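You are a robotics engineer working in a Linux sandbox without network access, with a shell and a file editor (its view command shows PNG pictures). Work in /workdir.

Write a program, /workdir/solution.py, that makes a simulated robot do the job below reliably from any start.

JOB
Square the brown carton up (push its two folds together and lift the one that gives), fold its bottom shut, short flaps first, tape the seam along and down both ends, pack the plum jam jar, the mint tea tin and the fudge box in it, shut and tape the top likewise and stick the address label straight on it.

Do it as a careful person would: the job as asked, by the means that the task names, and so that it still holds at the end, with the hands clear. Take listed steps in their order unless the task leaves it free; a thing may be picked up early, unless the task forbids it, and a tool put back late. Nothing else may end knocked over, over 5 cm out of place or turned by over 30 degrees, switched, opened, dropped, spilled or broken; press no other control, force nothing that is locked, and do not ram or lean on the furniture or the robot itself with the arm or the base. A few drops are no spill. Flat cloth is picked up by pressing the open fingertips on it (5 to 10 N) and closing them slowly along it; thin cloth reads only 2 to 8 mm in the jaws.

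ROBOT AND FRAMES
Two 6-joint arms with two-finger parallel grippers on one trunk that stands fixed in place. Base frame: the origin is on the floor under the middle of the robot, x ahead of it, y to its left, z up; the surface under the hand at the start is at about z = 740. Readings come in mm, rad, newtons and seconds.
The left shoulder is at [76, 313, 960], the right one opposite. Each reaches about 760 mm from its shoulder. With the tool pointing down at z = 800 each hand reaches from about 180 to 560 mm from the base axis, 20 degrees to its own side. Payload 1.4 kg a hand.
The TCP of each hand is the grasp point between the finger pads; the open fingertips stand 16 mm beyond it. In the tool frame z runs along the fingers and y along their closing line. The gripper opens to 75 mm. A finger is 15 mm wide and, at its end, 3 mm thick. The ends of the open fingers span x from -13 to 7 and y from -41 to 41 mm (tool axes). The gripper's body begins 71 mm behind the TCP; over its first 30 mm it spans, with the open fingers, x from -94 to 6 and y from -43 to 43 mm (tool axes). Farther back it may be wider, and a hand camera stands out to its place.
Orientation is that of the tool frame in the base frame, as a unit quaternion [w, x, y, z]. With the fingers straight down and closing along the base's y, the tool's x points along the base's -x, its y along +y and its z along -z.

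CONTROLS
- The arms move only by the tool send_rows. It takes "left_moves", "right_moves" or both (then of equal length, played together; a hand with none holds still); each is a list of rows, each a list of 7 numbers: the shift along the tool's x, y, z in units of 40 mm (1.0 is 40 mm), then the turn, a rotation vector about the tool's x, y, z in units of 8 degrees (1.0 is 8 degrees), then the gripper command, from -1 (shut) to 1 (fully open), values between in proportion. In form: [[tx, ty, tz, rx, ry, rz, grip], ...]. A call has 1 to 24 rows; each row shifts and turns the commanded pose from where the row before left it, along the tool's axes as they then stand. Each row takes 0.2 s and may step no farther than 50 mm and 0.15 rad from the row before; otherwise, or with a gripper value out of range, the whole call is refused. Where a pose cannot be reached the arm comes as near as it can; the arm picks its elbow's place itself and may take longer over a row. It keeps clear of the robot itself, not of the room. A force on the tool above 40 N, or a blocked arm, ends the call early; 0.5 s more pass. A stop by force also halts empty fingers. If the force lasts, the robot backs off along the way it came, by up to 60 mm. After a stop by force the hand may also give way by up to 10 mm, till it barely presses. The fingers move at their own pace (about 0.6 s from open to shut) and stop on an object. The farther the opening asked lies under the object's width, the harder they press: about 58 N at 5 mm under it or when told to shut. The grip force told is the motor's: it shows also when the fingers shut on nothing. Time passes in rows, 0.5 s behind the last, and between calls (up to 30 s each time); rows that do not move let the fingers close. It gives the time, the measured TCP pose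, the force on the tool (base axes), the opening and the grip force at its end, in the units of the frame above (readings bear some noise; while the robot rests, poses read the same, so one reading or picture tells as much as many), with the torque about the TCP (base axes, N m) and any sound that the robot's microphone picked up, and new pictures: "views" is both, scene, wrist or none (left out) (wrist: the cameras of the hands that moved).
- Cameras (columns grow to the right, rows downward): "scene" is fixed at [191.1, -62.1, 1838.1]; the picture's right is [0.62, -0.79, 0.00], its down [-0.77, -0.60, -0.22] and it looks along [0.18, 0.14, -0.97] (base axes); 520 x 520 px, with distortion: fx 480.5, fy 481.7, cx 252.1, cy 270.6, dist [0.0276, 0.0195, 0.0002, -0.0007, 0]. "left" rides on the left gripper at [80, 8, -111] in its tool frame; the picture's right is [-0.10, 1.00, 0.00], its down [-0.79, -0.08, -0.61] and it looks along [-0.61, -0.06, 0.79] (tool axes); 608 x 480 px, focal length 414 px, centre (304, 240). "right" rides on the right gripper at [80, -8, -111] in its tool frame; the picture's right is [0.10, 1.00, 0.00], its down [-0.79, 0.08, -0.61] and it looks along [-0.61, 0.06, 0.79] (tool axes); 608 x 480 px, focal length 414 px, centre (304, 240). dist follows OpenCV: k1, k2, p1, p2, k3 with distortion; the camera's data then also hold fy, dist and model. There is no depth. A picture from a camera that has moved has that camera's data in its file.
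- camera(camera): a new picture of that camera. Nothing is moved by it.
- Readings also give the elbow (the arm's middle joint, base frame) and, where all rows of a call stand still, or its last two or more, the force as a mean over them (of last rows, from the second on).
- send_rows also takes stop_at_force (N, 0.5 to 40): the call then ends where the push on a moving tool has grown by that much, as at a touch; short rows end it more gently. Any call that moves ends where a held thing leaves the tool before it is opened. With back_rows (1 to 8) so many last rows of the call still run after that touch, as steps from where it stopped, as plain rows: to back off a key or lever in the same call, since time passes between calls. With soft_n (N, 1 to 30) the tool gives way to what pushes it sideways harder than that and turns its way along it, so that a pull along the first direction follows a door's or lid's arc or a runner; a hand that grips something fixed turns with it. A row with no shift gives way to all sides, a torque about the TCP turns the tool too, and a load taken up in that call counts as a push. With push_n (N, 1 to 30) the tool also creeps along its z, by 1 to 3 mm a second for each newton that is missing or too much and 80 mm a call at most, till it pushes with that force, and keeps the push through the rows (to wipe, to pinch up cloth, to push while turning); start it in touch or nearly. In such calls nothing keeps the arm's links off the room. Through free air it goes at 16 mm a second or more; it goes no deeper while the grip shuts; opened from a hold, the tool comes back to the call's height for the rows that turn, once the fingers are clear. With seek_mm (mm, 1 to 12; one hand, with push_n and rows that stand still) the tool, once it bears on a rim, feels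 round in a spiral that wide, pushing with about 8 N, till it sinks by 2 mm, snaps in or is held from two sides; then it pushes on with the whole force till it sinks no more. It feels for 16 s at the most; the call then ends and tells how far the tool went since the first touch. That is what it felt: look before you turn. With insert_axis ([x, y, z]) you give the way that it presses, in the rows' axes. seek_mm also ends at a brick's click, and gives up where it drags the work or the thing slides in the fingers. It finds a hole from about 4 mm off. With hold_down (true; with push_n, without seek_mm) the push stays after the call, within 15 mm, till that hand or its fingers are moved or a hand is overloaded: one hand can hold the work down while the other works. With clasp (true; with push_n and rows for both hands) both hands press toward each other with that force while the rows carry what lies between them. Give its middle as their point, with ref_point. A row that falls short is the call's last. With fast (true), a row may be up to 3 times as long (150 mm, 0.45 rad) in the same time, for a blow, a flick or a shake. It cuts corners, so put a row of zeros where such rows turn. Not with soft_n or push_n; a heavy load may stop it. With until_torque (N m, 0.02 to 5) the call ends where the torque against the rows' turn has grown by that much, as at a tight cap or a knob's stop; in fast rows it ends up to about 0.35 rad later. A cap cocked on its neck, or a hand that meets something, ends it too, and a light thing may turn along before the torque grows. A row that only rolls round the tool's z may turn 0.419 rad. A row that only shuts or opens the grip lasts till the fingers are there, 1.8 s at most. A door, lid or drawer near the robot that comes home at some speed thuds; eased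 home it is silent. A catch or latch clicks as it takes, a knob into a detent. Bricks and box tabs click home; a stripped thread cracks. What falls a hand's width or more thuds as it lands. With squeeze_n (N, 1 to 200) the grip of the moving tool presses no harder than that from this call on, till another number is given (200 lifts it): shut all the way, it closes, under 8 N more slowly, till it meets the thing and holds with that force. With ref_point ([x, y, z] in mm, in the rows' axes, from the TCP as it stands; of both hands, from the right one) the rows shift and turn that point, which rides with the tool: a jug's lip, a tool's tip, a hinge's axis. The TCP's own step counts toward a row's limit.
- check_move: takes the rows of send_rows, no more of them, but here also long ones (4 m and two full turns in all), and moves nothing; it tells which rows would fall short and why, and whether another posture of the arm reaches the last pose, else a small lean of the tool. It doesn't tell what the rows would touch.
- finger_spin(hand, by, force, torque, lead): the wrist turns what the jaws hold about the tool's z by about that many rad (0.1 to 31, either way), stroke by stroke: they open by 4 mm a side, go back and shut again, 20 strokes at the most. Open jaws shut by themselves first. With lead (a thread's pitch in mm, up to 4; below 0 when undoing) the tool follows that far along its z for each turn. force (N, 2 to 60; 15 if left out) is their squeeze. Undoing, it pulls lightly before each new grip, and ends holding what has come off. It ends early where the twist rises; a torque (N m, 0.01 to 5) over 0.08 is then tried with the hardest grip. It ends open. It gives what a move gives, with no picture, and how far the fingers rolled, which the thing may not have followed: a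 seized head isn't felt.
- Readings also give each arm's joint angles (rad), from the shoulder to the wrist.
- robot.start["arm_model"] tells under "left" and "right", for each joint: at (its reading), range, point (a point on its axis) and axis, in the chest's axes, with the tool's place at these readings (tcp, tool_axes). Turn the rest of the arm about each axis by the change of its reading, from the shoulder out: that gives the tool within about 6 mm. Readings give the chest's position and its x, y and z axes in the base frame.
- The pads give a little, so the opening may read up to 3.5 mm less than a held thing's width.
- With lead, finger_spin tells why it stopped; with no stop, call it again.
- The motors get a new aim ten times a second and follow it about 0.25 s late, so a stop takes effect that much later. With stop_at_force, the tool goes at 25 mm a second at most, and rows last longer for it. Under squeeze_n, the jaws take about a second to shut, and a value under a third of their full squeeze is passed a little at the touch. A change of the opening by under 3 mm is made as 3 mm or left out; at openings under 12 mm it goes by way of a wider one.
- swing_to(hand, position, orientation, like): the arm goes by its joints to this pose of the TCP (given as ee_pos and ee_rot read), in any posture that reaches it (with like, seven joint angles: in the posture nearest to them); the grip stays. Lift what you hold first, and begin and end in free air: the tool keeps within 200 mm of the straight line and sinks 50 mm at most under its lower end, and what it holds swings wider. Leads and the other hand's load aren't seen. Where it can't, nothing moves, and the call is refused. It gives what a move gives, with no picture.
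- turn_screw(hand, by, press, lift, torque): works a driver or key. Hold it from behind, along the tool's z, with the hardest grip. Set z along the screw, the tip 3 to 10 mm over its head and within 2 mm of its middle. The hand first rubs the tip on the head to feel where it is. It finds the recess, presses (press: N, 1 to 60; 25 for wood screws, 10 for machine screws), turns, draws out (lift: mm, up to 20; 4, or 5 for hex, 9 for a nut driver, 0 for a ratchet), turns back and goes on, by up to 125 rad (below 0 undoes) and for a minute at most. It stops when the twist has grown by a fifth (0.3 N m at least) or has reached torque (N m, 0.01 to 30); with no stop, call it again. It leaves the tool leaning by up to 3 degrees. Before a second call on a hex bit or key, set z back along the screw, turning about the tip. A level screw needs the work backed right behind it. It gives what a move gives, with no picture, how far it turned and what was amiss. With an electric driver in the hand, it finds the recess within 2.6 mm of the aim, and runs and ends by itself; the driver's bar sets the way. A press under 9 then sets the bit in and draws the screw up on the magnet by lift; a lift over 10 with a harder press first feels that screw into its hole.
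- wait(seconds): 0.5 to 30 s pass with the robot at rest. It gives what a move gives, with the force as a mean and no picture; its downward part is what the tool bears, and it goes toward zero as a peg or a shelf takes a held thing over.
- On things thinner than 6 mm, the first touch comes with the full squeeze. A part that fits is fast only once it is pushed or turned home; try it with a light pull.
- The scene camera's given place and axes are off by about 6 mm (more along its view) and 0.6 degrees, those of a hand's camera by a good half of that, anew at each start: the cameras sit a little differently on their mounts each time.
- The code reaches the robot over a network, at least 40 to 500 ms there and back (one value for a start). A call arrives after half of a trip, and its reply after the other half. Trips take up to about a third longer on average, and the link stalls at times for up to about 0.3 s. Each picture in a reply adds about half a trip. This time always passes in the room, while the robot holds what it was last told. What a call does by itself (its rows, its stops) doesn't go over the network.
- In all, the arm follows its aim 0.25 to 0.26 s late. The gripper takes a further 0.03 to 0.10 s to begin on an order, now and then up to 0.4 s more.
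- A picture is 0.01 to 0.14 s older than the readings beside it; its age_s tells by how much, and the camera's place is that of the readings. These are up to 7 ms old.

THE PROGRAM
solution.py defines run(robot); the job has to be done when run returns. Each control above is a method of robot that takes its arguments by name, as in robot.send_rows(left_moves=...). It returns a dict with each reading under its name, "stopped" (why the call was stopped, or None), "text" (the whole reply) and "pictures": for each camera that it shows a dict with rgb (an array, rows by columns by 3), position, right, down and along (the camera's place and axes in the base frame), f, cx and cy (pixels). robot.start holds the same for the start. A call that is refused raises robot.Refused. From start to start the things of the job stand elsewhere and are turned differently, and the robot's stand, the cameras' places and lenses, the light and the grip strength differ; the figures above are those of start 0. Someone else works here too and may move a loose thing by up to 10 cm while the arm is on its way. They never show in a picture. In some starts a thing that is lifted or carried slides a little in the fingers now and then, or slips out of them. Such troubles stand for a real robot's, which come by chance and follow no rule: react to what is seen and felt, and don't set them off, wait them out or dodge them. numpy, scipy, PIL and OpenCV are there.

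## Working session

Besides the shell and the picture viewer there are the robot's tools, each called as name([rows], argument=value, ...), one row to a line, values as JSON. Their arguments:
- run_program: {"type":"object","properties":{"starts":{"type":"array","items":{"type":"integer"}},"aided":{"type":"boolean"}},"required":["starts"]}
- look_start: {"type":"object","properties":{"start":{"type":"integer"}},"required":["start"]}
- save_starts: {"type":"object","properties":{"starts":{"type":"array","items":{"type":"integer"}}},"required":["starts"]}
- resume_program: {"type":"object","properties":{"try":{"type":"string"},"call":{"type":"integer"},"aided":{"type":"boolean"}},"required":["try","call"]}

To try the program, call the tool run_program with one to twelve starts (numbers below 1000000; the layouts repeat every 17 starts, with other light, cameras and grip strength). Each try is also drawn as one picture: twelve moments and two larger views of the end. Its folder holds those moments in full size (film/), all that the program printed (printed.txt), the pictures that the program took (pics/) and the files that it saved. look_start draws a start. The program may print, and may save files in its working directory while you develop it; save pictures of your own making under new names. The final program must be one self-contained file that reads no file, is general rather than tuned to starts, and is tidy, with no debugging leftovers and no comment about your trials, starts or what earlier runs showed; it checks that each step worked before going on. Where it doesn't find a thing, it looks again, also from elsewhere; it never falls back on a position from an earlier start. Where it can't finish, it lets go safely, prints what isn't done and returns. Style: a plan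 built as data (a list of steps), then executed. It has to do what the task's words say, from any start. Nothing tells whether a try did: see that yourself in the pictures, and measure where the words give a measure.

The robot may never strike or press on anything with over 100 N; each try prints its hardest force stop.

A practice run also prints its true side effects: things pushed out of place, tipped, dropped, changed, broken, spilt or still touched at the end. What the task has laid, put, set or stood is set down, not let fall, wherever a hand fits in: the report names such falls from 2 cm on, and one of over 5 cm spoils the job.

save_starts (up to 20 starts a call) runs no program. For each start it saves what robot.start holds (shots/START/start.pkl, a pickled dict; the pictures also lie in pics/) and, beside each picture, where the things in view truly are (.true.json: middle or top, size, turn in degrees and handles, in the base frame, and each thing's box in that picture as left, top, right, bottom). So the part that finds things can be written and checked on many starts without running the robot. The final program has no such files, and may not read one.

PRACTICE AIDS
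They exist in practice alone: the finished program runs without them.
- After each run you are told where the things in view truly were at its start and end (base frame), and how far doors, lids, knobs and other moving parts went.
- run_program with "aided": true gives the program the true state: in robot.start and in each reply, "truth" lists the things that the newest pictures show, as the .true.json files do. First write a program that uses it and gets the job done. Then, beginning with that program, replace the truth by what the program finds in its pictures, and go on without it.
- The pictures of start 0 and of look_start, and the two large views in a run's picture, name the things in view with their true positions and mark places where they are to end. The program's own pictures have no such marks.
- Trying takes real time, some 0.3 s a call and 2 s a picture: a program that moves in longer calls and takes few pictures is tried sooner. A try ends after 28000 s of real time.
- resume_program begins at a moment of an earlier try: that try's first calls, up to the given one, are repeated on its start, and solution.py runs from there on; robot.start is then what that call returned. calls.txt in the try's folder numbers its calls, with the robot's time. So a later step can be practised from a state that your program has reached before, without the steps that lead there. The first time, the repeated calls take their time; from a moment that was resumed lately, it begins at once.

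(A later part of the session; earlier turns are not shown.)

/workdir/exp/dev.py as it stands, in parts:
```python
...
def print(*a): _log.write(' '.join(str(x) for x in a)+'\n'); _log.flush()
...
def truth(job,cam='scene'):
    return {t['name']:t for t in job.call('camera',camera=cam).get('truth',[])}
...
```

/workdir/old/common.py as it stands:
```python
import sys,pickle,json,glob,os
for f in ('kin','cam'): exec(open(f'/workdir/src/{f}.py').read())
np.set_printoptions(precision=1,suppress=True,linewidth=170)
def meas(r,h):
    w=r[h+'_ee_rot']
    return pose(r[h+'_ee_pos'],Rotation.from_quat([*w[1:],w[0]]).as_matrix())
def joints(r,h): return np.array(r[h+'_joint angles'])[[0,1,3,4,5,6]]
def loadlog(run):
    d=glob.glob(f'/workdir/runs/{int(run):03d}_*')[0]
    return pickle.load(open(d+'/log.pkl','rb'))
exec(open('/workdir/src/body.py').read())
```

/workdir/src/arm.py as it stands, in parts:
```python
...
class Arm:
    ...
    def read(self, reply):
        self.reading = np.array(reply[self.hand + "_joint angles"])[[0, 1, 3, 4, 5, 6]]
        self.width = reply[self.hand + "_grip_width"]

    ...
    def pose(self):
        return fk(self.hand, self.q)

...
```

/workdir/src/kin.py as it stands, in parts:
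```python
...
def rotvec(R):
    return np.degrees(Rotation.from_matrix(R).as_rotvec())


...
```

```bash
cd /workdir && cat src/body.py src/arm.py
```

```text
# ---------------------------------------------------------------- shapes and clearance

TABLE = 740.0
OPEN = 75.0
TIP = vec(-3.0, 0.0, 16.0)
FINGERTIP = np.array([  # x, y beyond the pad, z, radius
    [-8, 1.5, 13, 3], [1, 1.5, 13, 3], [-15, 3, 4, 4], [-7, 3, 4, 4], [0, 3, 4, 4]], float)
FINGER = np.array([
    [-22, 5, -7, 6], [-12, 5, -7, 6], [-2, 5, -7, 6], [-33, 8, -21, 8], [-18, 8, -21, 8], [-4, 8, -21, 8],
    [-50, 10, -37, 10], [-28, 10, -37, 10], [-6, 10, -37, 10], [-86, 12, -54, 13], [-60, 12, -54, 13],
    [-34, 12, -54, 13], [-8, 12, -54, 13]], float)
PALM = np.array([[x, y, -72, 15] for x in (-83, -46, -9) for y in (-31, 0, 31)]
                + [[-84, 0, -94, 16], [-44, 0, -105, 31], [-44, 0, -135, 31], [-44, 0, -168, 31]]
                + [[x, 0, -118, 7] for x in (0, 20, 40, 60)] + [[86, 0, -115, 22]], float)
N_TIP, N_FINGER = 2 * len(FINGERTIP), 2 * (len(FINGERTIP) + len(FINGER))
LINK_RADII = vec(38, 36, 30, 36, 36, 32, 32, 34, 38, 42, 48, 40, 40, 50, 50)
NOTHING = np.zeros((0, 4))


def tip_at(p, R):
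    """The tool pose that puts the middle of the fingers' ends at p."""
    return pose(np.asarray(p, float) - R @ TIP, R)


def hand_balls(opening):
    jaws = [(part + vec(0, opening / 2, 0, 0)) * vec(1, s, 1, 1) for part in (FINGERTIP, FINGER) for s in (1, -1)]
    return np.vstack(jaws + [PALM])


def placed(T, balls):
    p = balls[:, :3] @ np.swapaxes(T[..., :3, :3], -1, -2) + T[..., None, :3, 3]
    return np.concatenate([p, np.broadcast_to(balls[:, 3:], p.shape[:-1] + (1,))], -1)


def body(hand, q, opening, load=NOTHING):
    """Spheres round the fingertips, the fingers, the hand, the arm and the load, in this order."""
    T, p, a = chain(hand, q)
    p, a = np.moveaxis(p, -2, 0), np.moveaxis(a, -2, 0)
    ahead = -SIDE[hand] * a[4]
    pts = [p[4] + ahead * 50, p[4] + ahead * 72, (p[3] + p[4]) / 2, p[3] + a[3] * 15, p[3] - a[3] * 15]
    pts += [p[3] + (p[2] - p[3]) * s for s in (0.15, 0.32, 0.5, 0.7, 0.85, 1.0)]
    pts += [p[2] + (p[1] - p[2]) * s for s in (0.3, 0.6, 1.0)] + [p[0] - 40 * Z]
    pts = np.stack(pts, -2)
    links = np.concatenate([pts, np.broadcast_to(LINK_RADII[:, None], pts.shape[:-1] + (1,))], -1)
    return np.concatenate([placed(T, hand_balls(opening)), links, placed(T, load)], -2)


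class Box:
    def __init__(self, T, size):
        self.T, self.half = T, np.asarray(size, float) / 2

    def distance(self, balls):
        d = np.abs((balls[..., :3] - self.T[:3, 3]) @ self.T[:3, :3]) - self.half
        return (norm(np.maximum(d, 0)) + np.minimum(d.max(-1), 0) - balls[..., 3]).min(-1)


class Balls:
    def __init__(self, balls):
        self.balls = balls

    def distance(self, balls):
        a, b = balls[..., :3], self.balls[:, :3]
        squared = np.sum(a * a, -1)[..., None] + np.sum(b * b, -1) - 2 * a @ b.T
        return ((np.sqrt(np.maximum(squared, 0)) - self.balls[:, 3]).min(-1) - balls[..., 3]).min(-1)


class Chest(Box):
    """The plate that carries the arms; their own mounts do not count against it."""

    def __init__(self):
        super().__init__(pose((59, 0, 860)), (238, 840, 72))

    def distance(self, balls):
        return super().distance(balls + (balls[..., 3:] == LINK_RADII[-1]) * vec(0, 0, 500, 0))


def standing(T, size, foot=TABLE):
    """A box that stands where T does."""
    return Box(pose((T[0, 3], T[1, 3], foot + size[2] / 2), T[:3, :3]), size)


def clearance(balls, shapes):
    return np.min([s.distance(balls) for s in shapes] + [np.full(balls.shape[:-2], 999.0)], 0)


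CHEST = Chest()
TABLETOP = Box(pose((500, 0, TABLE - 100)), (3000, 3000, 200))


# ---------------------------------------------------------------- paths

def between(a, b, step=0.04):
    return np.linspace(a, b, int(np.abs(b - a).max() / step) + 2)


def find_path(start, goal, room, rng):
    """Joint waypoints from start to goal; room tells for postures how much clearance they have to spare."""
    ends = np.minimum(room(np.array([start, goal])), 0) - 1.5

    def free(a, b):
        q = between(a, b)
        allowed = [slack * np.clip(1.5 - np.abs(q - end).max(1) / 0.25, 0, 1) for end, slack in zip((start, goal), ends)]
        return np.all(room(q) >= np.minimum(*allowed))

    trees = [[(start, None)], [(goal, None)]]
    path = [start, goal] if free(start, goal) else None
    for n in range(2500):
        if path:
            break
        grown, far = trees[n % 2], trees[1 - n % 2]
        aim = start + (goal - start) * rng.random() + rng.normal(0, 0.25 + n / 1500, 6) - vec(0, 0.2, 0.1, 0, 0, 0)
        near = min(grown, key=lambda node: norm(node[0] - aim))
        aim = near[0] + (aim - near[0]) * min(1, rng.uniform(0.15, 0.9) / norm(aim - near[0]))
        aim = np.clip(aim, np.maximum(LOW, vec(-9, -9, 0.5, -9, -9, -9)) + 0.12, HIGH - 0.12)
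        if not free(near[0], aim):
            continue
        grown.append((aim, near))
        meet = min(far, key=lambda node: norm(node[0] - aim))
        if free(aim, meet[0]):
            halves = [[], []]
            for half, node in zip(halves, (grown[-1], meet)[::-1 if n % 2 else 1]):
                while node:
                    half.append(node[0])
                    node = node[1]
            path = halves[0][::-1] + halves[1]
    if not path:
        raise Failed("no free way for the arm")
    short = [path[0]]
    while len(path) > 1:
        path = path[next((k for k in range(len(path) - 1, 1, -1) if free(path[0], path[k])), 1):]
        short.append(path[0])
    return short

# ---------------------------------------------------------------- moving the arms

FRICTION_LAG = np.radians([0.2, 0.55, 0.6, 0.5, 0.45, 0.35])
STEADY_LAG = np.radians([0.0, 0.2, -0.3, 0.0, 0.0, 0.0])
ROWS_PER_CALL = 24
CAMERA_PLACE = vec(80, 0, -111)
SIGHT_ANGLE = 21.0


class Arm:
    """One arm. Its aim and pose are true ones; its command is in terms of the motors' readings."""

    def __init__(self, hand, reply):
        self.hand = hand
        self.offset = np.zeros(6)
        self.mount = np.eye(4)
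        self.trim = np.zeros(6)
        self.opening = OPEN
        self.load = NOTHING
        self.read(reply)
        self.halt()

    def read(self, reply):
        self.reading = np.array(reply[self.hand + "_joint angles"])[[0, 1, 3, 4, 5, 6]]
        self.width = reply[self.hand + "_grip_width"]

    def halt(self):
        """After a stop the command is about where the arm stands."""
        self.command, self.aim, self.unsure = fk(self.hand, self.reading), self.pose, True
        self.heading = np.zeros(6)

    def recalibrate(self, offset, mount):
        self.aim = fk(self.hand, ik(self.hand, self.aim) - self.offset + offset)
        self.offset, self.mount = offset, mount

    @property
    def q(self):
        return self.reading + self.offset

    @property
    def pose(self):
        return fk(self.hand, self.q)

    @property
    def tip(self):
        return apply(self.pose, TIP)

    def balls(self):
        return body(self.hand, self.q, self.width, self.load)

    def effort(self, point=TIP):
        """The force that the arm exerts at a point of the tool, from how far it trails its aim."""
        arms = np.array([torques(self.hand, self.q, f, apply(self.pose, point)) for f in np.eye(3)]).T
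        weight = 1 / (STIFFNESS * FRICTION_LAG)
        lag = ik(self.hand, self.aim) - self.q
        return np.linalg.lstsq(arms * weight[:, None], lag * STIFFNESS * weight, rcond=None)[0]

    def rows(self, aims):
        """The rows that lead through the aims, leaning against the joints' friction."""
        rows = []
        for T in aims:
            q = ik(self.hand, T)
            self.heading = np.clip(self.heading + (q - ik(self.hand, self.aim)) / 0.008, -1, 1)
            order = q - self.offset + self.heading * FRICTION_LAG + STEADY_LAG + self.trim
            command = fk(self.hand, np.clip(order, LOW + 0.01, HIGH - 0.01))
            D = inv(self.command) @ command
            rows.append([*(D[:3, 3] / 40).tolist(), *(rotvec(D[:3, :3]) / 8).tolist(), 2 * self.opening / OPEN - 1])
            self.command, self.aim = command, T
        return rows


class Body:
    """Both arms, the cameras, and what is known to stand in the way."""

    def __init__(self, robot):
        self.robot = robot
        self.arms = {h: Arm(h, robot.start) for h in HANDS}
        self.things = {"table": [TABLETOP]}
        self.rng = np.random.default_rng(0)

    def call(self, name, **args):
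        reply = getattr(self.robot, name)(**args)
        if "left_joint angles" in reply:
            for arm in self.arms.values():
                arm.read(reply)
        return reply

    def shapes(self, but=()):
        return [CHEST] + [s for name, parts in self.things.items() if name not in but for s in parts]

    def move(self, step=25.0, turn=6.0, hold=0, opening=None, squeeze=None, **paths):
        """Lead one hand or both straight through their poses."""
        paths = {h: np.reshape(p, (-1, 4, 4)) for h, p in paths.items()}
        aims = {h: [self.arms[h].aim] for h in paths}
        for k in range(len(next(iter(paths.values())))):
            n = int(max(np.max(gap(aims[h][-1], paths[h][k]) / vec(step, turn)) for h in paths) - 1e-3) + 1
            for h in paths:
                aims[h] += [blend(aims[h][-1], paths[h][k], i / n) for i in range(1, n + 1)]
        for h in paths:
            aims[h] = aims[h][1:] + aims[h][-1:] * hold
            if margin(ik(h, np.array(aims[h]))).min() < -0.1:
                raise Failed(f"the {h} arm cannot reach")
            if opening is not None:
                self.arms[h].opening = opening
        extra = {"squeeze_n": squeeze} if squeeze else {}
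        for first in range(0, len(aims[h]), ROWS_PER_CALL):
            rows = {h + "_moves": self.arms[h].rows(aims[h][first:first + ROWS_PER_CALL]) for h in paths}
            reply = self.call("send_rows", **rows, **extra)
            if reply["stopped"]:
                for h in paths:
                    self.arms[h].halt()
                raise Failed(reply["stopped"])

    def grip(self, hand, opening, squeeze=200):
        self.move(opening=opening, squeeze=squeeze, hold=1, **{hand: self.arms[hand].aim})
        return self.arms[hand].width

    def settle(self, hand):
        """In free air: lean further against each joint that has not arrived."""
        arm = self.arms[hand]
        for _ in range(3):
            error = ik(hand, arm.aim) - arm.q
            if gap(arm.aim, arm.pose)[0] < 1.8:
                break
            short = np.abs(error) > 0.002
            arm.trim = np.clip(arm.trim + error * (short & (arm.heading * np.sign(error) > 0.9)), -0.03, 0.03)
            arm.heading = np.where(short, np.sign(error), arm.heading)
            self.move(hold=1, **{hand: arm.aim})

    def swing(self, hand, q):
        """Go by the joints, which also makes the command exactly known."""
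        arm = self.arms[hand]
        order = np.clip(q - arm.offset, LOW + 0.05, HIGH - 0.05)
        T = fk(hand, order)
        self.call("swing_to", hand=hand, position=T[:3, 3].tolist(), like=np.insert(order, 2, 0).tolist(),
                  orientation=np.roll(Rotation.from_matrix(T[:3, :3]).as_quat(), 1).tolist())
        arm.command, arm.aim, arm.unsure = T, fk(hand, order + arm.offset), False

    def room(self, hand, q, opening, but=(), load=None, touching=()):
        """The clearance of postures from the things and the other arm; the fingers may be touching some."""
        balls = body(hand, q, opening, self.arms[hand].load if load is None else load)
        shapes = self.shapes(tuple(but) + tuple(touching))
        if "arm" not in but:
            shapes.append(Balls(self.arms[OTHER[hand]].balls() + vec(0, 0, 0, 8)))
        touched = [s for name in touching for s in self.things[name]]
        return np.minimum(clearance(balls, shapes), clearance(balls[..., N_FINGER:, :], touched))

    def travel(self, hand, T, opening=None, but=(), step=40.0):
        """Go to a pose by a free way."""
        arm = self.arms[hand]
        arm.trim = np.zeros(6)
        widths = {arm.width, arm.width if opening is None else opening}
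        start = ik(hand, arm.aim)
        path = find_path(start, ik(hand, T),
                         lambda q: np.min([self.room(hand, q, w, but) for w in widths], 0) - 18, self.rng)
        q = np.vstack([between(a, b, 0.02)[1:] for a, b in zip(path, path[1:])])
        poses, aims = fk(hand, q), [arm.aim]
        for A, B in zip(poses, poses[1:]):
            if np.max(gap(aims[-1], B) / vec(step, step / 6)) > 1:
                aims.append(A)
        self.move(step=42, turn=7, opening=opening, **{hand: aims[1:] + [T]})
        if arm.unsure and self.room(hand, arm.q, arm.width) > 15:
            self.swing(hand, ik(hand, T))

    def look(self, hand):
        """A picture of a hand's camera, placed where the camera truly is."""
        arm = self.arms[hand]
        view = View(self.call("camera", camera=hand)["pictures"][hand])
        view.hand, view.reading, view.told, view.opening = hand, arm.reading, view.T, arm.width
        view.place(arm.offset, arm.mount)
        return view

    def choose(self, hand, paths, opening, cost=0.0, but=(), touching=(), load=None, want=15.0):
        """Of the paths (options by poses) the one that the arm does with most to spare, and its worth."""
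        q = ik(hand, paths)
        reach = margin(q).min(-1)
        worth = np.minimum(reach, 0.3) / 0.3 - cost - 10 * (reach < 0.09)
        fit = np.nonzero(reach >= 0.09)[0]
        for part in np.array_split(fit, len(fit) * q.shape[1] // 3000 + 1):
            room = self.room(hand, q[part], opening, but, load, touching).min(-1, initial=999.0)
            worth[part] += 2 * np.minimum(room, want) / want - 5 * (room < 0) - 3
        return worth.argmax(), worth.max()

    def look_at(self, hand, target, distance, yaw=None, dip=55.0, roll=0.0, opening=OPEN, but=()):
        """A picture of the target from about that far, looking along yaw and down by dip."""
        if yaw is None:
            yaw = bearing(target - arm_base(hand))
        far, turn, tilt, twist = grid((0.85, 1, 1.2), range(-60, 61, 15), range(-24, 25, 12), range(-60, 61, 30))
        R = down(yaw + turn, 90 - dip - tilt, roll + twist) @ ry(SIGHT_ANGLE)
        sight = down(yaw + turn, 90 - dip - tilt)[:, :, 2]
        eye = target - sight * (distance * far)[:, None]
        poses = pose(eye - R @ CAMERA_PLACE, R)
        line = np.linspace(eye, target, 8, axis=1)[:, :-1]
        hidden = Balls(self.arms[OTHER[hand]].balls()).distance(np.concatenate([line, line[..., :1] * 0 + 50], -1)) < 0
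        cost = np.abs(turn) / 90 + np.abs(tilt) / 50 + np.abs(twist) / 100 + 2 * np.abs(far - 1) + 2 * hidden
        k, worth = self.choose(hand, poses[:, None], opening, cost, but, want=35)
        if worth < -5:
            raise Failed("no place to look from")
        self.travel(hand, poses[k], opening, but)
        self.move(hold=1, **{hand: poses[k]})
        return self.look(hand)
```

```bash
cd /workdir && cat src/calib.py src/survey.py exp/dev.py exp/s1.py tools/b
```

```text
# ---------------------------------------------------------------- self-calibration

SEEN_TIPS = np.array([[1.0, -38.5, 16.0], [1.0, 38.5, 16.0]])


def feature_tracks(views):
    """Rows of (point, view, column, row) for spots that show in several pictures."""
    sift, found = cv2.SIFT_create(1800, contrastThreshold=0.015), []
    for view in views:
        keys, d = sift.detectAndCompute(cv2.cvtColor(view.rgb, cv2.COLOR_RGB2GRAY), view.free_mask())
        d = np.zeros((0, 128), np.float32) if d is None else d
        found.append((np.reshape([k.pt for k in keys], (-1, 2)) - 0.25, np.sqrt(d / d.sum(1, keepdims=True))))
    parent = {}

    def root(a):
        while parent.setdefault(a, a) != a:
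            a = parent[a]
        return a

    for i, j in itertools.combinations(range(len(views)), 2):
        if min(len(found[i][0]), len(found[j][0])) < 12:
            continue
        ra, rb = unit(views[i].rays(found[i][0])), unit(views[j].rays(found[j][0]))
        planes = unit(np.cross(ra, views[j].T[:3, 3] - views[i].T[:3, 3]))
        d = np.where(np.abs(planes @ rb.T) < 0.14, 1 - found[i][1] @ found[j][1].T, 1.0)
        best, two = d.argmin(1), np.partition(d, 1, axis=1)
        a = np.nonzero((two[:, 0] < 0.62 * two[:, 1]) & (d.argmin(0)[best] == np.arange(len(d))))[0]
        if len(a) < 12:
            continue
        _, fits = cv2.findEssentialMat(found[i][0][a], found[j][0][best[a]], views[i].K, cv2.RANSAC, 0.999, 0.8)
        if fits is not None and fits.sum() >= max(12, 0.3 * len(a)):
            for k in a[fits.ravel() > 0]:
                parent[root((i, k))] = root((j, best[k]))
    groups = {}
    for a in list(parent):
        groups.setdefault(root(a), []).append(a)
    used, rows = np.zeros(len(views)), []
    for n, group in enumerate(sorted(groups.values(), key=len, reverse=True)):
        among = [i for i, _ in group]
        if len(set(among)) == len(among) and used[among].min() < 120:
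            used[among] += 1
            rows += [(n, i, *found[i][0][k]) for i, k in group]
    return np.reshape(rows, (-1, 4))


def triangulate(cameras, point, view, rays):
    """The points, and by how much (rad) each ray misses its point."""
    R, origin = cameras[view, :3, :3], cameras[view, :3, 3]
    d = unit(np.einsum("nij,nj->ni", R, rays))
    across = np.eye(3) - d[:, :, None] * d[:, None, :]
    A, b = np.zeros((point.max() + 1, 3, 3)), np.zeros((point.max() + 1, 3))
    np.add.at(A, point, across)
    np.add.at(b, point, np.einsum("nij,nj->ni", across, origin))
    P = np.linalg.solve(A + 1e-9 * np.eye(3), b[..., None])[..., 0]
    c = np.einsum("nji,nj->ni", R, P[point] - origin)
    return P, c[:, :2] / np.maximum(c[:, 2:], 50) - rays[:, :2]


def fingertip_pixels(views):
    """Where the open fingers end: they are dark in every picture, the background is not."""
    bright = np.sort([v.rgb.max(2) for v in views], 0)[-2].astype(np.float32)
    bright, tips = cv2.GaussianBlur(bright, (0, 0), 0.7), []
    for u, v in views[0].project(apply(fk(views[0].hand, views[0].reading), SEEN_TIPS)).astype(int):
        patch = cv2.resize(bright[v - 30:v + 40, u - 35:u + 35], None, fx=4, fy=4)
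        dark = patch < (np.percentile(patch, 3) + np.median(patch[:120])) / 2 + 5
        _, labels = cv2.connectedComponents(dark.astype(np.uint8))
        rows, cols = np.nonzero(labels == np.bincount(labels[-1][dark[-1]], minlength=1).argmax())
        end = rows < rows.min() + 8
        tips.append((u - 35 + (cols[end].mean() - 1.5) / 4, v - 30 + (rows.min() - 1.5) / 4))
    return np.array(tips)


def calibrate(views, arms):
    """Fit each arm's joint offsets and camera mount so that its pictures agree with each other and the table."""
    tracks = feature_tracks(views)
    if len(tracks) < 300:
        raise Failed("the pictures share too little to calibrate the arms")
    first = [next(v for v in views if v.hand == h) for h in HANDS]
    tips = [fingertip_pixels([v for v in views if v.hand == h]) for h in HANDS]
    tips = [v.rays(px) @ v.T[:3, :3] for v, px in zip(first, tips)]
    told = [inv(fk(v.hand, v.reading)) @ v.told for v in views]
    side = np.array([HANDS.index(v.hand) for v in views])
    readings, told = np.array([v.reading for v in views]), np.array(told)
    spread = np.r_[np.tile([3, 0.7, 0.7, 3, 3, 3, 2, 2, 2, 0.25, 0.25, 0.25], 2), np.full(6 * len(views), 0.15)]

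    def unpack(x):
        own, play = (x * spread)[:24].reshape(2, 12), (x * spread)[24:].reshape(-1, 6)
        mounts = pose(own[:, 6:9], from_rotvec(own[:, 9:]))
        q = readings + np.radians(own[side, :6] + play)
        tools = np.where(side[:, None, None], fk("right", q), fk("left", q))
        return np.radians(own[:, :6]), mounts, tools @ told @ mounts[side]

    def misses(x):
        _, mounts, cameras = unpack(x)
        P, miss = triangulate(cameras, point, view, rays)
        seen = [apply(inv(told[side == k][0] @ mounts[k]), SEEN_TIPS) for k in (0, 1)]
        fingers = np.vstack([c[:, :2] / c[:, 2:] - t[:, :2] for c, t in zip(seen, tips)])
        return np.r_[miss.ravel() / 0.0012, fingers.ravel() / 0.003, (P[level, 2] - TABLE) / 4], P, miss

    x, level = np.zeros(len(spread)), []
    point, view = np.unique(tracks[:, 0], return_inverse=True)[1], tracks[:, 1].astype(int)
    rays = np.c_[(tracks[:, 2:] + 0.5 - first[0].K[:2, 2]) / first[0].K[0, 0], np.ones(len(tracks))]
    for n, scale in enumerate((20, 10, 6, 4, 3, 2, 2, 2, 2)):
        if n > 4:
            _, P, miss = misses(x)
            sharp = np.bincount(point, norm(miss)) / np.bincount(point) < 0.002
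            level = np.nonzero(sharp & (np.abs(P[:, 2] - TABLE) < (12 if n < 7 else 4)))[0]
        free = np.eye(len(x))[:24 if n < 4 else None]
        e = misses(x)[0]
        w = 1 / np.sqrt(1 + (e / scale) ** 2)
        J = np.array([(misses(x + 1e-3 * d)[0] - e) * w for d in free]) / 1e-3
        x = x - np.linalg.solve(J @ J.T + np.eye(len(free)), J @ (e * w) + free @ x) @ free
    offsets, mounts, cameras = unpack(x)
    _, P, miss = misses(x)
    if np.median(norm(miss)) > 0.002:
        raise Failed("the arms' pictures do not agree")
    for k, h in enumerate(HANDS):
        arms[h].recalibrate(offsets[k], mounts[k])
    for v, T in zip(views, cameras):
        v.T = T
    return P[np.bincount(point, norm(miss)) / np.bincount(point) < 0.002]

# ---------------------------------------------------------------- first look round

UNEXPLORED = [standing(flat(500, 0), (2000, 2000, 85)), standing(flat(800, 0), (420, 900, 275)),
              standing(flat(420, -630, -45), (230, 520, 275))]
SURVEY = [  # hand, target, distance, yaw, dip, roll
    ("left", (510, 370, 770), 380, 10, 55, 0),
    ("left", (520, 330, 770), 380, 40, 50, -60),
    ("left", (690, 100, 820), 430, -15, 25, 45),
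    ("left", (700, 0, 850), 400, -45, 25, -50),
    ("left", (700, 0, 830), 480, -10, 40, 0),
    ("left", (430, 50, 745), 430, -40, 55, 0),
    ("left", (450, 50, 745), 400, -80, 50, 30),
    ("left", (520, -150, 780), 450, -35, 35, -60),
    ("left", (700, -50, 850), 480, -30, 10, 70),
    ("left", (540, 330, 770), 360, -20, 50, 50),
    ("right", (420, -480, 760), 400, -25, 55, 0),
    ("right", (480, -330, 780), 370, -30, 50, 50),
    ("right", (500, -290, 790), 350, 20, 55, -50),
    ("right", (690, -100, 820), 430, 15, 25, -45),
    ("right", (700, 0, 850), 400, 45, 25, 50),
    ("right", (700, 0, 830), 480, 10, 40, 0),
    ("right", (430, 0, 745), 430, 40, 55, 0),
    ("right", (450, 0, 745), 400, 80, 50, -30),
    ("right", (700, 50, 850), 480, 30, 10, -70),
    ("right", (470, -400, 770), 380, 0, 45, 0),
]


def survey(job):
    job.things["unexplored"] = UNEXPLORED
    for hand in HANDS:
        job.swing(hand, job.arms[hand].q)
    job.views = [job.look_at(hand, vec(*target), *how) for hand, target, *how in SURVEY]
    job.points = calibrate(job.views, job.arms)

# ================================================================ development only
import pickle, json, os, time, traceback
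np.set_printoptions(precision=1,suppress=True,linewidth=170)
_log=open('out.txt','w')
def print(*a): _log.write(' '.join(str(x) for x in a)+'\n'); _log.flush()
RESUME=None
class Spy:
    def __init__(s,robot,n): s.robot=robot; s.start=robot.start; s.n=n; s.log=[]; s.Refused=robot.Refused; s.last=robot.start
    def __getattr__(s,name):
        def f(**kw):
            r=getattr(s.robot,name)(**kw); s.n+=1; s.last=r
            s.log.append(dict(n=s.n,name=name,r={k:v for k,v in r.items() if k!='pictures'}))
            if r.get('stopped'): print('  STOP',s.n,r['stopped'][:150])
            for l in r.get('text','').split('\n')[1:]:
                if ':' not in l[:50] and l.strip() or 'sound' in l or 'heard' in l: print('  NOTE',s.n,l[:150])
            return r
        return f
class _P(pickle.Pickler):
    def reducer_override(s,o):
        if isinstance(o,type) and globals().get(o.__name__) is o and o.__module__==Spy.__module__: return (_cls,(o.__name__,))
        return NotImplemented
    def persistent_id(s,o): return '_cls' if o is _cls else None
def _cls(n): return globals()[n]
class _U(pickle.Unpickler):
    def persistent_load(s,p): return _cls
def mark(job,name):
    d=dict(job.__dict__); d.pop('robot')
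    with open(f'state_{name}.pkl','wb') as f: _P(f).dump((job.robot.n,d))
    print('== mark',name,'call',job.robot.n,'t',[e['r']['time_s'] for e in [{'r':{'time_s':0}}]+job.robot.log if 'time_s' in e['r']][-1],'real %.0f'%(time.time()-_t0))
def load_state(run,name):
    import glob
    return _U(open(glob.glob(f'/workdir/runs/{run:03d}_*')[0]+f'/state_{name}.pkl','rb')).load()
_t0=time.time()
def show(job,*hs):
    for h in hs or HANDS:
        a=job.arms[h]; print('  ',job.robot.n,h[0],'tip',a.tip,'e',a.pose[:3,3]-a.aim[:3,3],rotvec(a.pose[:3,:3]@a.aim[:3,:3].T),'F',a.effort(),'w',a.width)
def truth(job,cam='scene'):
    return {t['name']:t for t in job.call('camera',camera=cam).get('truth',[])}
def angles(t):
    o=[]
    for n,e in t.items():
        if n=='brown carton': o.append('C%s y%s t%s'%([int(x) for x in e['centre']],e['yaw'],e['tilt']))
        elif n.startswith('brown carton') and 'now' in e and (abs(e['now'])>3 or 'wall' in n) and n[13:]!='back wall': o.append(''.join(w[0] for w in n.split()[2:])+'=%d'%e['now'])
    print('     A',' '.join(sorted(o)))
def run(robot):
    job=JOB(robot); job.robot=Spy(robot,0)
    if RESUME:
        job.robot.n,d=load_state(*RESUME); job.__dict__.update(d)
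    try: main(job)
    except Exception: print(traceback.format_exc()[-900:])
    finally: pickle.dump(job.robot.log,open('log.pkl','wb'))
JOB=Body
def main(job):
    job.things["unexplored"] = UNEXPLORED
    for hand in HANDS: job.swing(hand, job.arms[hand].q)
    job.views=[]
    for hand, target, *how in SURVEY:
        job.views.append(job.look_at(hand, vec(*target), *how)); show(job,hand)
        print('#',hand,np.degrees(job.arms[hand].q).round(),job.arms[hand].tip.round())
    mark(job,'pics')
    job.points = calibrate(job.views, job.arms)
    mark(job,'survey')
#!/bin/bash
cd /workdir; cat $(cat src/ORDER) exp/dev.py $1 > solution.py; python3 tools/dry ${2:-4}
```

```bash
cd /workdir && tools/b exp/s1.py 4 | tail -8; cat tools/dry tools/common.py tools/last; ls runs
```

```text
    tips = [fingertip_pixels([v for v in views if v.hand == h]) for h in HANDS]
            ~~~~~~~~~~~~~~~~^^^^^^^^^^^^^^^^^^^^^^^^^^^^^^^^^^^
  File "solution.py", line 656, in fingertip_pixels
    patch = cv2.resize(bright[v - 30:v + 40, u - 35:u + 35], None, fx=4, fy=4)
cv2.error: OpenCV(4.12.0) /io/opencv/modules/imgproc/src/resize.cpp:4208: error: (-215:Assertion failed) !ssize.empty() in function 'resize'



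#!/usr/bin/env python3
# dry run of solution.py against a robot that goes where it is told
import os,sys,pickle,glob,numpy as np
if sys.argv[1]=='no': compile(open('/workdir/solution.py').read(),'s','exec'); sys.exit()
os.makedirs('/tmp/dry',exist_ok=True); os.chdir('/tmp/dry')
g={'__name__':'sol'}; exec(compile(open('/workdir/solution.py').read(),'solution.py','exec'),g)
class Fake:
    class Refused(Exception): pass
    def __init__(s):
        s.start=pickle.load(open(f'/workdir/shots/{sys.argv[1]}/start.pkl','rb')); s.truth=[]
        if g['RESUME']:
            n=g['load_state'](*g['RESUME'])[0]; print('resume',os.path.basename(glob.glob('/workdir/runs/%03d_*'%g['RESUME'][0])[0]),'call',n)
    def __getattr__(s,n):
        def f(**kw):
            r=dict(s.start); r['stopped']=None; r['text']=''
            for k,rows in kw.items():
                if k.endswith('_moves'):
                    a=np.array(rows); assert len(a)<=24
                    if np.linalg.norm(a[:,:3],axis=1).max()>1.25 or np.linalg.norm(a[:,3:6],axis=1).max()>1.07: print('row too long',np.linalg.norm(a[:,:3],axis=1).max(),np.linalg.norm(a[:,3:6],axis=1).max())
            for h,a in J[0].arms.items():
                q=g['ik'](h,a.aim)-a.offset
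                if n=='swing_to' and kw['hand']==h: q=np.delete(kw['like'],2)
                r[h+'_joint angles']=np.insert(q,2,0); r[h+'_grip_width']=a.opening
            return r
        return f
J=[]; m=g['main']
def main(job): J.append(job); m(job)
g['main']=main; g['DRY']=True
g['run'](Fake())
L=open('out.txt').read().split('\n')
t=[i for i,l in enumerate(L) if 'Traceback' in l or l.startswith('  File')]
print('\n'.join([l for l in L if l.startswith('#')]+(L[t[0]:][-9:] if t else [])))
import sys,pickle,json,glob,os,time
for f in ('kin','cam','body'): exec(open(f'/workdir/src/{f}.py').read())
np.set_printoptions(precision=1,suppress=True,linewidth=170)
def meas(r,h):
    w=r[h+'_ee_rot']
    return pose(r[h+'_ee_pos'],Rotation.from_quat([*w[1:],w[0]]).as_matrix())
def joints(r,h): return np.array(r[h+'_joint angles'])[[0,1,3,4,5,6]]
def rundir(run): return glob.glob(f'/workdir/runs/{int(run):03d}_*')[0]
def loadlog(run): return pickle.load(open(rundir(run)+'/log.pkl','rb'))
#!/bin/bash
ls -d /workdir/runs/* | tail -1
002_start16
003_start16
004_start4
005_start5
006_start5
007_start0
008_start10
009_start10
010_start10
011_start10
012_start10
013_start10
014_start10
015_start10
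016_start10
017_start4
```

run_program(starts=[10,4,2], aided=true)

```text
start 10: the program ran to its end; ended at 85 s after 63 calls; force stops 0; side effects: none; picture: runs/018_start10/film.png
truly, at the start (base frame, mm): brown carton middle [449.0, 54.0, 742.0], turned -93.0 degrees; plum jam jar middle [568.0, 406.0, 778.0], turned -66.0 degrees; brown carton inside top [404.0, 57.0, 818.0], turned -93.0 degrees; mint tea tin middle [611.0, 310.0, 779.0], turned -66.0 degrees; fudge box middle [513.0, 320.0, 764.0], turned -64.0 degrees; address label middle [485.0, -311.0, 815.0], turned -96.0 degrees; brown carton back bottom flap middle [352.0, -91.0, 751.0], turned to 0.0 degrees (shut 90.0, open 0.0); brown carton back wall middle [441.0, -95.0, 751.0], turned to 178.0 degrees (shut 90.0, open 0.0); brown carton front bottom flap middle [360.0, 59.0, 742.0], turned to 0.0 degrees (shut 90.0, open 0.0); brown carton left bottom flap middle [366.0, 94.0, 748.0], turned to 0.0 degrees (shut 90.0, open 0.0); brown carton left wall middle [451.0, 89.0, 748.0], turned to 2.0 degrees (shut 90.0, open 0.0); brown carton back top flap middle [530.0, -100.0, 751.0], turned to 0.0 degrees (shut 90.0, open 0.0); brown carton front top flap middle [538.0, 50.0, 742.0], turned to 0.0 degrees (shut 90.0, open 0.0); brown carton left top flap middle [536.0, 85.0, 748.0], turned to 0.0 degrees (shut 90.0, open 0.0); label feeder middle [511.0, -314.0, 777.0], turned -96.0 degrees
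truly, at the end (base frame, mm): plum jam jar middle [568.0, 406.0, 778.0], turned -66.0 degrees; brown carton inside top [404.0, 57.0, 818.0], turned -93.0 degrees; mint tea tin middle [611.0, 310.0, 779.0], turned -66.0 degrees; fudge box middle [513.0, 320.0, 764.0], turned -64.0 degrees; address label middle [485.0, -311.0, 815.0], turned -96.0 degrees; gift tray middle [554.0, 339.0, 746.0], turned -66.0 degrees; blue tape gun middle [473.0, -493.0, 769.0], turned 1.0 degrees; label feeder middle [511.0, -314.0, 777.0], turned -96.0 degrees; brown carton right bottom flap middle [354.0, -126.0, 744.0], turned to -0.0 degrees (shut 90.0, open 0.0); brown carton right wall middle [439.0, -131.0, 744.0], turned to 2.0 degrees (shut 90.0, open 0.0); brown carton back bottom flap middle [352.0, -91.0, 751.0], turned to 0.0 degrees (shut 90.0, open 0.0); brown carton left wall middle [451.0, 89.0, 748.0], turned to 2.0 degrees (shut 90.0, open 0.0); brown carton left bottom flap middle [366.0, 94.0, 748.0], turned to 0.0 degrees (shut 90.0, open 0.0); brown carton back wall middle [441.0, -95.0, 751.0], turned to 178.0 degrees (shut 90.0, open 0.0); brown carton right top flap middle [524.0, -135.0, 744.0], turned to -0.0 degrees (shut 90.0, open 0.0); brown carton left top flap middle [536.0, 85.0, 748.0], turned to 0.0 degrees (shut 90.0, open 0.0)
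truly, parts that move: brown carton back bottom flap turns from 90 (shut) to 0 (open) degrees: 0 at the start, 0 to 0 on the way, 0 at the end; brown carton back wall turns from 90 (shut) to 0 (open) degrees: 178 at the start, 178 to 178 on the way, 178 at the end; brown carton front bottom flap turns from 90 (shut) to 0 (open) degrees: 0 at the start, 0 to 0 on the way, 0 at the end; brown carton left bottom flap turns from 90 (shut) to 0 (open) degrees: 0 at the start, 0 to 0 on the way, 0 at the end; brown carton left wall turns from 90 (shut) to 0 (open) degrees: 2 at the start, 2 to 2 on the way, 2 at the end; brown carton back top flap turns from 90 (shut) to 0 (open) degrees: 0 at the start, 0 to 0 on the way, 0 at the end; brown carton front top flap turns from 90 (shut) to 0 (open) degrees: 0 at the start, 0 to 0 on the way, 0 at the end; brown carton left top flap turns from 90 (shut) to 0 (open) degrees: 0 at the start, 0 to 0 on the way, 0 at the end

start 4: the program ran to its end; ended at 106 s after 62 calls; force stops 0; side effects: none; picture: runs/018_start4/film.png
truly, at the start (base frame, mm): brown carton middle [400.0, 92.0, 742.0], turned -92.0 degrees; plum jam jar middle [444.0, 467.0, 778.0], turned -49.0 degrees; brown carton inside top [356.0, 94.0, 818.0], turned -92.0 degrees; mint tea tin middle [513.0, 389.0, 779.0], turned -49.0 degrees; fudge box middle [416.0, 370.0, 764.0], turned -47.0 degrees; address label middle [465.0, -257.0, 815.0], turned -78.0 degrees; blue tape gun middle [351.0, -447.0, 769.0], turned -2.0 degrees; label feeder middle [490.0, -251.0, 777.0], turned -78.0 degrees; brown carton right bottom flap middle [308.0, -90.0, 744.0], turned to -0.0 degrees (shut 90.0, open 0.0); brown carton right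 wall middle [393.0, -93.0, 744.0], turned to 2.0 degrees (shut 90.0, open 0.0); gift tray middle [450.0, 400.0, 746.0], turned -49.0 degrees; brown carton back bottom flap middle [306.0, -54.0, 751.0], turned to 0.0 degrees (shut 90.0, open 0.0); brown carton back wall middle [395.0, -58.0, 751.0], turned to 178.0 degrees (shut 90.0, open 0.0); brown carton right top flap middle [478.0, -96.0, 744.0], turned to -0.0 degrees (shut 90.0, open 0.0); brown carton back top flap middle [483.0, -61.0, 751.0], turned to 0.0 degrees (shut 90.0, open 0.0)
truly, at the end (base frame, mm): plum jam jar middle [444.0, 467.0, 778.0], turned -49.0 degrees; brown carton inside top [356.0, 94.0, 818.0], turned -92.0 degrees; mint tea tin middle [513.0, 389.0, 779.0], turned -49.0 degrees; fudge box middle [416.0, 370.0, 764.0], turned -47.0 degrees; address label middle [465.0, -257.0, 815.0], turned -78.0 degrees; blue tape gun middle [351.0, -447.0, 769.0], turned -2.0 degrees; gift tray middle [450.0, 400.0, 746.0], turned -49.0 degrees; label feeder middle [490.0, -251.0, 777.0], turned -78.0 degrees; brown carton left wall middle [402.0, 127.0, 748.0], turned to 2.0 degrees (shut 90.0, open 0.0); brown carton left top flap middle [486.0, 124.0, 748.0], turned to 0.0 degrees (shut 90.0, open 0.0); brown carton left bottom flap middle [317.0, 130.0, 748.0], turned to 0.0 degrees (shut 90.0, open 0.0); brown carton right wall middle [393.0, -93.0, 744.0], turned to 2.0 degrees (shut 90.0, open 0.0); brown carton front top flap middle [489.0, 89.0, 742.0], turned to 0.0 degrees (shut 90.0, open 0.0); brown carton front bottom flap middle [311.0, 95.0, 742.0], turned to 0.0 degrees (shut 90.0, open 0.0); brown carton back bottom flap middle [306.0, -54.0, 751.0], turned to 0.0 degrees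 (shut 90.0, open 0.0); brown carton right top flap middle [478.0, -96.0, 744.0], turned to -0.0 degrees (shut 90.0, open 0.0)
truly, parts that move: brown carton right bottom flap turns from 90 (shut) to 0 (open) degrees: -0 at the start, -0 to -0 on the way, -0 at the end; brown carton right wall turns from 90 (shut) to 0 (open) degrees: 2 at the start, 2 to 2 on the way, 2 at the end; brown carton back bottom flap turns from 90 (shut) to 0 (open) degrees: 0 at the start, 0 to 0 on the way, 0 at the end; brown carton back wall turns from 90 (shut) to 0 (open) degrees: 178 at the start, 178 to 178 on the way, 178 at the end; brown carton right top flap turns from 90 (shut) to 0 (open) degrees: -0 at the start, -0 to -0 on the way, -0 at the end; brown carton back top flap turns from 90 (shut) to 0 (open) degrees: 0 at the start, 0 to 0 on the way, 0 at the end; brown carton left wall turns from 90 (shut) to 0 (open) degrees: 2 at the start, 2 to 2 on the way, 2 at the end; brown carton left bottom flap turns from 90 (shut) to 0 (open) degrees: 0 at the start, 0 to 0 on the way, 0 at the end

start 2: the program ran to its end; ended at 84 s after 63 calls; force stops 0; side effects: none; picture: runs/018_start2/film.png
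truly, at the start (base frame, mm): brown carton middle [463.0, 69.0, 742.0], turned -70.0 degrees; plum jam jar middle [590.0, 291.0, 778.0], turned 120.0 degrees; brown carton inside top [421.0, 54.0, 818.0], turned -70.0 degrees; mint tea tin middle [537.0, 382.0, 779.0], turned 120.0 degrees; fudge box middle [635.0, 381.0, 764.0], turned 122.0 degrees; address label middle [523.0, -301.0, 815.0], turned -90.0 degrees; brown carton front bottom flap middle [379.0, 39.0, 742.0], turned to 0.0 degrees (shut 90.0, open 0.0); brown carton back bottom flap middle [430.0, -103.0, 751.0], turned to 0.0 degrees (shut 90.0, open 0.0); brown carton left bottom flap middle [371.0, 73.0, 748.0], turned to 0.0 degrees (shut 90.0, open 0.0); brown carton right bottom flap middle [446.0, -134.0, 744.0], turned to -0.0 degrees (shut 90.0, open 0.0); brown carton back wall middle [514.0, -73.0, 751.0], turned to 178.0 degrees (shut 90.0, open 0.0); brown carton left wall middle [451.0, 102.0, 748.0], turned to 2.0 degrees (shut 90.0, open 0.0); brown carton right wall middle [526.0, -106.0, 744.0], turned to 2.0 degrees (shut 90.0, open 0.0); brown carton left top flap middle [531.0, 130.0, 748.0], turned to 0.0 degrees (shut 90.0, open 0.0); brown carton front top flap middle [547.0, 99.0, 742.0], turned to 0.0 degrees (shut 90.0, open 0.0); brown carton back top flap middle [597.0, -42.0, 751.0], turned to 0.0 degrees (shut 90.0, open 0.0)
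truly, at the end (base frame, mm): plum jam jar middle [590.0, 291.0, 778.0], turned 120.0 degrees; brown carton inside top [421.0, 54.0, 818.0], turned -70.0 degrees; mint tea tin middle [537.0, 382.0, 779.0], turned 120.0 degrees; fudge box middle [635.0, 381.0, 764.0], turned 122.0 degrees; address label middle [523.0, -301.0, 815.0], turned -90.0 degrees; gift tray middle [596.0, 359.0, 746.0], turned 120.0 degrees; blue tape gun middle [491.0, -485.0, 769.0], turned 6.0 degrees; label feeder middle [549.0, -301.0, 777.0], turned -90.0 degrees; brown carton left top flap middle [531.0, 130.0, 748.0], turned to 0.0 degrees (shut 90.0, open 0.0); brown carton left wall middle [451.0, 102.0, 748.0], turned to 2.0 degrees (shut 90.0, open 0.0); brown carton right bottom flap middle [446.0, -134.0, 744.0], turned to -0.0 degrees (shut 90.0, open 0.0); brown carton back bottom flap middle [430.0, -103.0, 751.0], turned to 0.0 degrees (shut 90.0, open 0.0); brown carton front top flap middle [547.0, 99.0, 742.0], turned to 0.0 degrees (shut 90.0, open 0.0); brown carton left bottom flap middle [371.0, 73.0, 748.0], turned to 0.0 degrees (shut 90.0, open 0.0); brown carton front bottom flap middle [379.0, 39.0, 742.0], turned to 0.0 degrees (shut 90.0, open 0.0); brown carton right wall middle [526.0, -106.0, 744.0], turned to 2.0 degrees (shut 90.0, open 0.0)
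truly, parts that move: brown carton front bottom flap turns from 90 (shut) to 0 (open) degrees: 0 at the start, 0 to 0 on the way, 0 at the end; brown carton back bottom flap turns from 90 (shut) to 0 (open) degrees: 0 at the start, 0 to 0 on the way, 0 at the end; brown carton left bottom flap turns from 90 (shut) to 0 (open) degrees: 0 at the start, 0 to 0 on the way, 0 at the end; brown carton right bottom flap turns from 90 (shut) to 0 (open) degrees: -0 at the start, -0 to -0 on the way, -0 at the end; brown carton back wall turns from 90 (shut) to 0 (open) degrees: 178 at the start, 178 to 178 on the way, 178 at the end; brown carton left wall turns from 90 (shut) to 0 (open) degrees: 2 at the start, 2 to 2 on the way, 2 at the end; brown carton right wall turns from 90 (shut) to 0 (open) degrees: 2 at the start, 2 to 2 on the way, 2 at the end; brown carton left top flap turns from 90 (shut) to 0 (open) degrees: 0 at the start, 0 to 0 on the way, 0 at the end
```

```bash
cd /workdir && cat runs/018_start10/out.txt; ls runs/018_start10 runs/018_start10/pics | head -60; tail -5 runs/018_start4/out.txt runs/018_start2/out.txt
```

```text
   5 l tip [406.  352.  977.6] e [ 1.1  0.7 -0.5] [-0.3  0.   0. ] F [-0.   0.   0.4] w 75.0
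# left [-9. 12. 87. 67. 90.  1.] [406. 352. 978.]
   8 l tip [406.9 247.1 955.8] e [-0.9 -0.  -1.9] [-0.1  0.3 -0.2] F [-0.2 -0.1  0.5] w 75.0
# left [ 26.  20.  89.  67. 123.  -4.] [407. 247. 956.]
   11 l tip [459.  185.  959.2] e [ 0.5 -0.4 -0.3] [ 0.2  0.1 -0.1] F [-0.3  0.3  0.7] w 75.0
# left [  3.   0. 123.  11.  66.  34.] [459. 185. 959.]
   14 l tip [527.7 138.1 975.6] e [0.2 0.2 0.6] [0.1 0.1 0.1] F [ 0.6 -0.3 -0.2] w 75.0
# left [ 23.   9. 112.   6.  88. -62.] [528. 138. 976.]
   17 l tip [ 449.9  117.8 1014.6] e [1.7 0.4 0.7] [ 0.1  0.1 -0. ] F [ 0.  -0.2  0.2] w 75.0
# left [25.  5. 96. 38. 90.  0.] [ 450.  118. 1015.]
   20 l tip [326.3 137.3 995.9] e [0.  0.4 1.8] [-0.2 -0.  -0.2] F [ 0.2 -0.2 -0.9] w 75.0
# left [31.  4. 92. 69. 88. -9.] [326. 137. 996.]
   23 l tip [424.8 184.6 957.8] e [-1.2 -0.6 -0.5] [0.2 0.4 0.1] F [0.3 0.1 0.4] w 75.0
# left [ 15.  21.  81.  71.  73. -64.] [425. 185. 958.]
   26 l tip [453.7  80.2 966.5] e [2.3 0.7 0.4] [0.1 0.2 0. ] F [ 0.3 -0.4 -0.1] w 75.0
# left [ 26.   2. 118.  17.  69. -97.] [454.  80. 967.]
   30 l tip [434.1 138.2 917.2] e [ 0.3 -0.2 -1. ] [ 0.2  0.4 -0.1] F [0.1 0.2 0.9] w 75.0
# left [  1.  14. 144. -43.  43.  56.] [434. 138. 917.]
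   33 l tip [435.5 393.2 945.2] e [ 0.1 -1.  -0.2] [-0.2 -0.3  0.1] F [-0.5  0.  -0.3] w 75.0
# left [-28.  27.  80.  67.  60.  -1.] [435. 393. 945.]
   36 r tip [ 314.  -430.8  983.7] e [ 1.  -0.7 -0.8] [-0.1 -0.2  0.3] F [-0.3  0.2  0.6] w 75.0
# right [-27.  -2. 102.  66.  89.  -3.] [ 314. -431.  984.]
   39 r tip [ 383.7 -244.7  962.5] e [ 1.3  0.7 -0.5] [0.2 0.3 0.1] F [0.1 0.3 0.7] w 75.0
# right [ 25.  18.  89.  72. 120.  10.] [ 384. -245.  962.]
   42 r tip [ 398.3 -297.5  966.2] e [-0.1 -0.4 -0.8] [-0.4 -0.   0. ] F [-0.4 -0.1  0.9] w 75.0
# right [-13.   0. 109.  51.  73.  45.] [ 398. -297.  966.]
   45 r tip [ 459.8 -185.6  960.9] e [ 1.3 -0.1  1.4] [ 0.1  0.1 -0.2] F [ 0.2  0.1 -0. ] w 75.0
# right [  3.  -0. 122.  11.  66.  35.] [ 460. -186.  961.]
   48 r tip [ 529.  -136.8  976. ] e [1.4 1.  1. ] [ 0.1 -0.2 -0.2] F [ 0.1  0.  -0.1] w 75.0
# right [ 23.   9. 112.   6.  89. -62.] [ 529. -137.  976.]
   51 r tip [ 427.4  -47.2 1013.2] e [ 1.1  1.1 -0.8] [-0.3  0.  -0.1] F [0.1 0.1 0. ] w 75.0
# right [ 40.  11.  88.  44. 110.  24.] [ 427.  -47. 1013.]
   54 r tip [326.8 -85.6 992.6] e [ 0.6  1.5 -1.5] [-0.1  0.4  0.1] F [ 0.1 -0.1  1. ] w 75.0
# right [39. 11. 85. 70. 89. -1.] [327. -86. 993.]
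   57 r tip [ 407.9 -133.7  955.7] e [2.8 0.5 0.2] [-0.2 -0.2  0. ] F [0.1 0.1 0.4] w 75.0
# right [ 17.  26.  75.  72.  67. -20.] [ 408. -134.  956.]
   60 r tip [ 433.3 -138.1  916. ] e [-0.4  0.3 -2.3] [-0.1  0.5 -0. ] F [-0.1 -0.3  0.5] w 75.0
# right [  1.  14. 145. -43.  43.  56.] [ 433. -138.  916.]
   63 r tip [ 328.9 -398.9  954. ] e [ 0.2  1.  -2.4] [0.2 0.4 0. ] F [-0.6 -0.1  1.8] w 75.0
# right [-23. -10. 117.  51.  81. -21.] [ 329. -399.  954.]
== mark pics call 63 t 84.4 real 73
== mark survey call 63 t 84.4 real 78
runs/018_start10:
calls.txt
film
film.png
log.pkl
out.txt
pics
printed.txt
solution.py
state_pics.pkl
state_survey.pkl

runs/018_start10/pics:
000_left.json
000_left.png
000_right.json
000_right.png
000_scene.json
000_scene.png
005_left.json
005_left.png
009_left.json
009_left.png
013_left.json
013_left.png
017_left.json
017_left.png
020_left.json
020_left.png
024_left.json
024_left.png
027_left.json
027_left.png
031_left.json
031_left.png
036_left.json
036_left.png
040_left.json
040_left.png
043_right.json
043_right.png
047_right.json
047_right.png
051_right.json
051_right.png
054_right.json
054_right.png
058_right.json
058_right.png
062_right.json
062_right.png
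065_right.json
065_right.png
069_right.json
069_right.png
073_right.json
073_right.png
077_right.json
077_right.pngtail: option used in invalid context -- 5
```

```bash
cd /workdir && cat > tools/common.py <<'E'
import sys,pickle,json,glob,os,time
_src=''.join(open('/workdir/'+f).read() for f in open('/workdir/src/ORDER').read().split())
exec(_src)
np.set_printoptions(precision=1,suppress=True,linewidth=170)
def meas(r,h):
    w=r[h+'_ee_rot']
    return pose(r[h+'_ee_pos'],Rotation.from_quat([*w[1:],w[0]]).as_matrix())
def joints(r,h): return np.array(r[h+'_joint angles'])[[0,1,3,4,5,6]]
def rundir(run):
    run=str(run); n,_,s=run.partition('_')
    return glob.glob(f'/workdir/runs/{int(n):03d}_'+(f'start{s}' if s else '*'))[0]
def loadlog(run): return pickle.load(open(rundir(run)+'/log.pkl','rb'))
def _cls(n): return globals()[n]
class _U(pickle.Unpickler):
    def persistent_load(s,p): return _cls
def load_state(run,name): return _U(open(rundir(run)+f'/state_{name}.pkl','rb')).load()[1]
TRUTH=pickle.load(open('/workdir/tools/truth.pkl','rb'))
E
python3 - <<'E'
exec(open('/workdir/tools/common.py').read())
for s in (10,4,2):
    d=load_state(f'18_{s}','survey')
    for h,a in d['arms'].items(): print(s,h,np.degrees(a.offset),a.mount[:3,3],rotvec(a.mount[:3,:3]).round(2).tolist())
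    print(len(d['points']))
L=loadlog('18_10')
c=[e for e in L if e['name']=='camera'][0]
for t in c['r']['truth'][:6]: print(t)
E
sed -i 's/return _U(open(glob.glob(f.\/workdir\/runs\/{run:03d}_\*.)\[0\]/return _U(open(_rundir(run)/' exp/dev.py; grep -n "_rundir\|glob" exp/dev.py tools/dry
```

```text
10 left [ 2.3 -0.7  1.2 -3.8 -0.4  1.8] [ 3.4 -0.4  2.7] [-0.19, -0.2, -0.36]
10 right [-2.3  0.1  0.6  2.8 -0.3  0.8] [-2.5  4.7  2. ] [-0.4, -0.09, 0.11]
661
4 left [ 3.6 -0.2  0.1 -3.5  2.5 -3. ] [-0.9 -1.   7.7] [-0.04, -0.02, 0.01]
4 right [-1.9  0.1  0.5  2.7  2.   0.6] [-1.   1.9 -0.5] [0.06, -0.08, 0.03]
555
2 left [ 0.2  0.2  0.2 -0.4  1.6 -0.9] [-1.5  2.6  5.6] [-0.12, 0.14, 0.12]
2 right [ 0.7  0.1  0.2 -1.8  0.6  0.4] [ 1.1 -0.3  1.5] [-0.12, -0.17, -0.13]
608
{'name': 'brown carton', 'centre': [449.0, 54.0, 742.0], 'size': [220.0, 101.0, 4.0], 'yaw': -93.0, 'tilt': 0, 'foot_top_z': [740.0, 743.0]}
{'name': 'plum jam jar', 'centre': [568.0, 406.0, 778.0], 'size': [54.0, 54.0, 68.0], 'yaw': -66.0, 'tilt': 0, 'foot_top_z': [744.0, 812.0]}
{'name': 'brown carton inside', 'top': [404.0, 57.0, 818.0], 'size': [208.0, 138.0], 'yaw': -93.0}
{'name': 'mint tea tin', 'centre': [611.0, 310.0, 779.0], 'size': [51.0, 51.0, 70.0], 'yaw': -66.0, 'tilt': 0, 'foot_top_z': [744.0, 814.0]}
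{'name': 'fudge box', 'centre': [513.0, 320.0, 764.0], 'size': [100.0, 45.0, 40.0], 'yaw': -64.0, 'tilt': 0, 'foot_top_z': [744.0, 784.0]}
{'name': 'address label', 'centre': [485.0, -311.0, 815.0], 'size': [76.0, 114.0, 0.0], 'yaw': -96.0, 'tilt': 0, 'foot_top_z': [814.0, 816.0]}
exp/dev.py:21:        if isinstance(o,type) and globals().get(o.__name__) is o and o.__module__==Spy.__module__: return (_cls,(o.__name__,))
exp/dev.py:24:def _cls(n): return globals()[n]
exp/dev.py:32:    import glob
exp/dev.py:33:    return _U(open(_rundir(run)+f'/state_{name}.pkl','rb')).load()
tools/dry:3:import os,sys,pickle,glob,numpy as np
tools/dry:12:            n=g['load_state'](*g['RESUME'])[0]; print('resume',os.path.basename(glob.glob('/workdir/runs/%03d_*'%g['RESUME'][0])[0]),'call',n)
```

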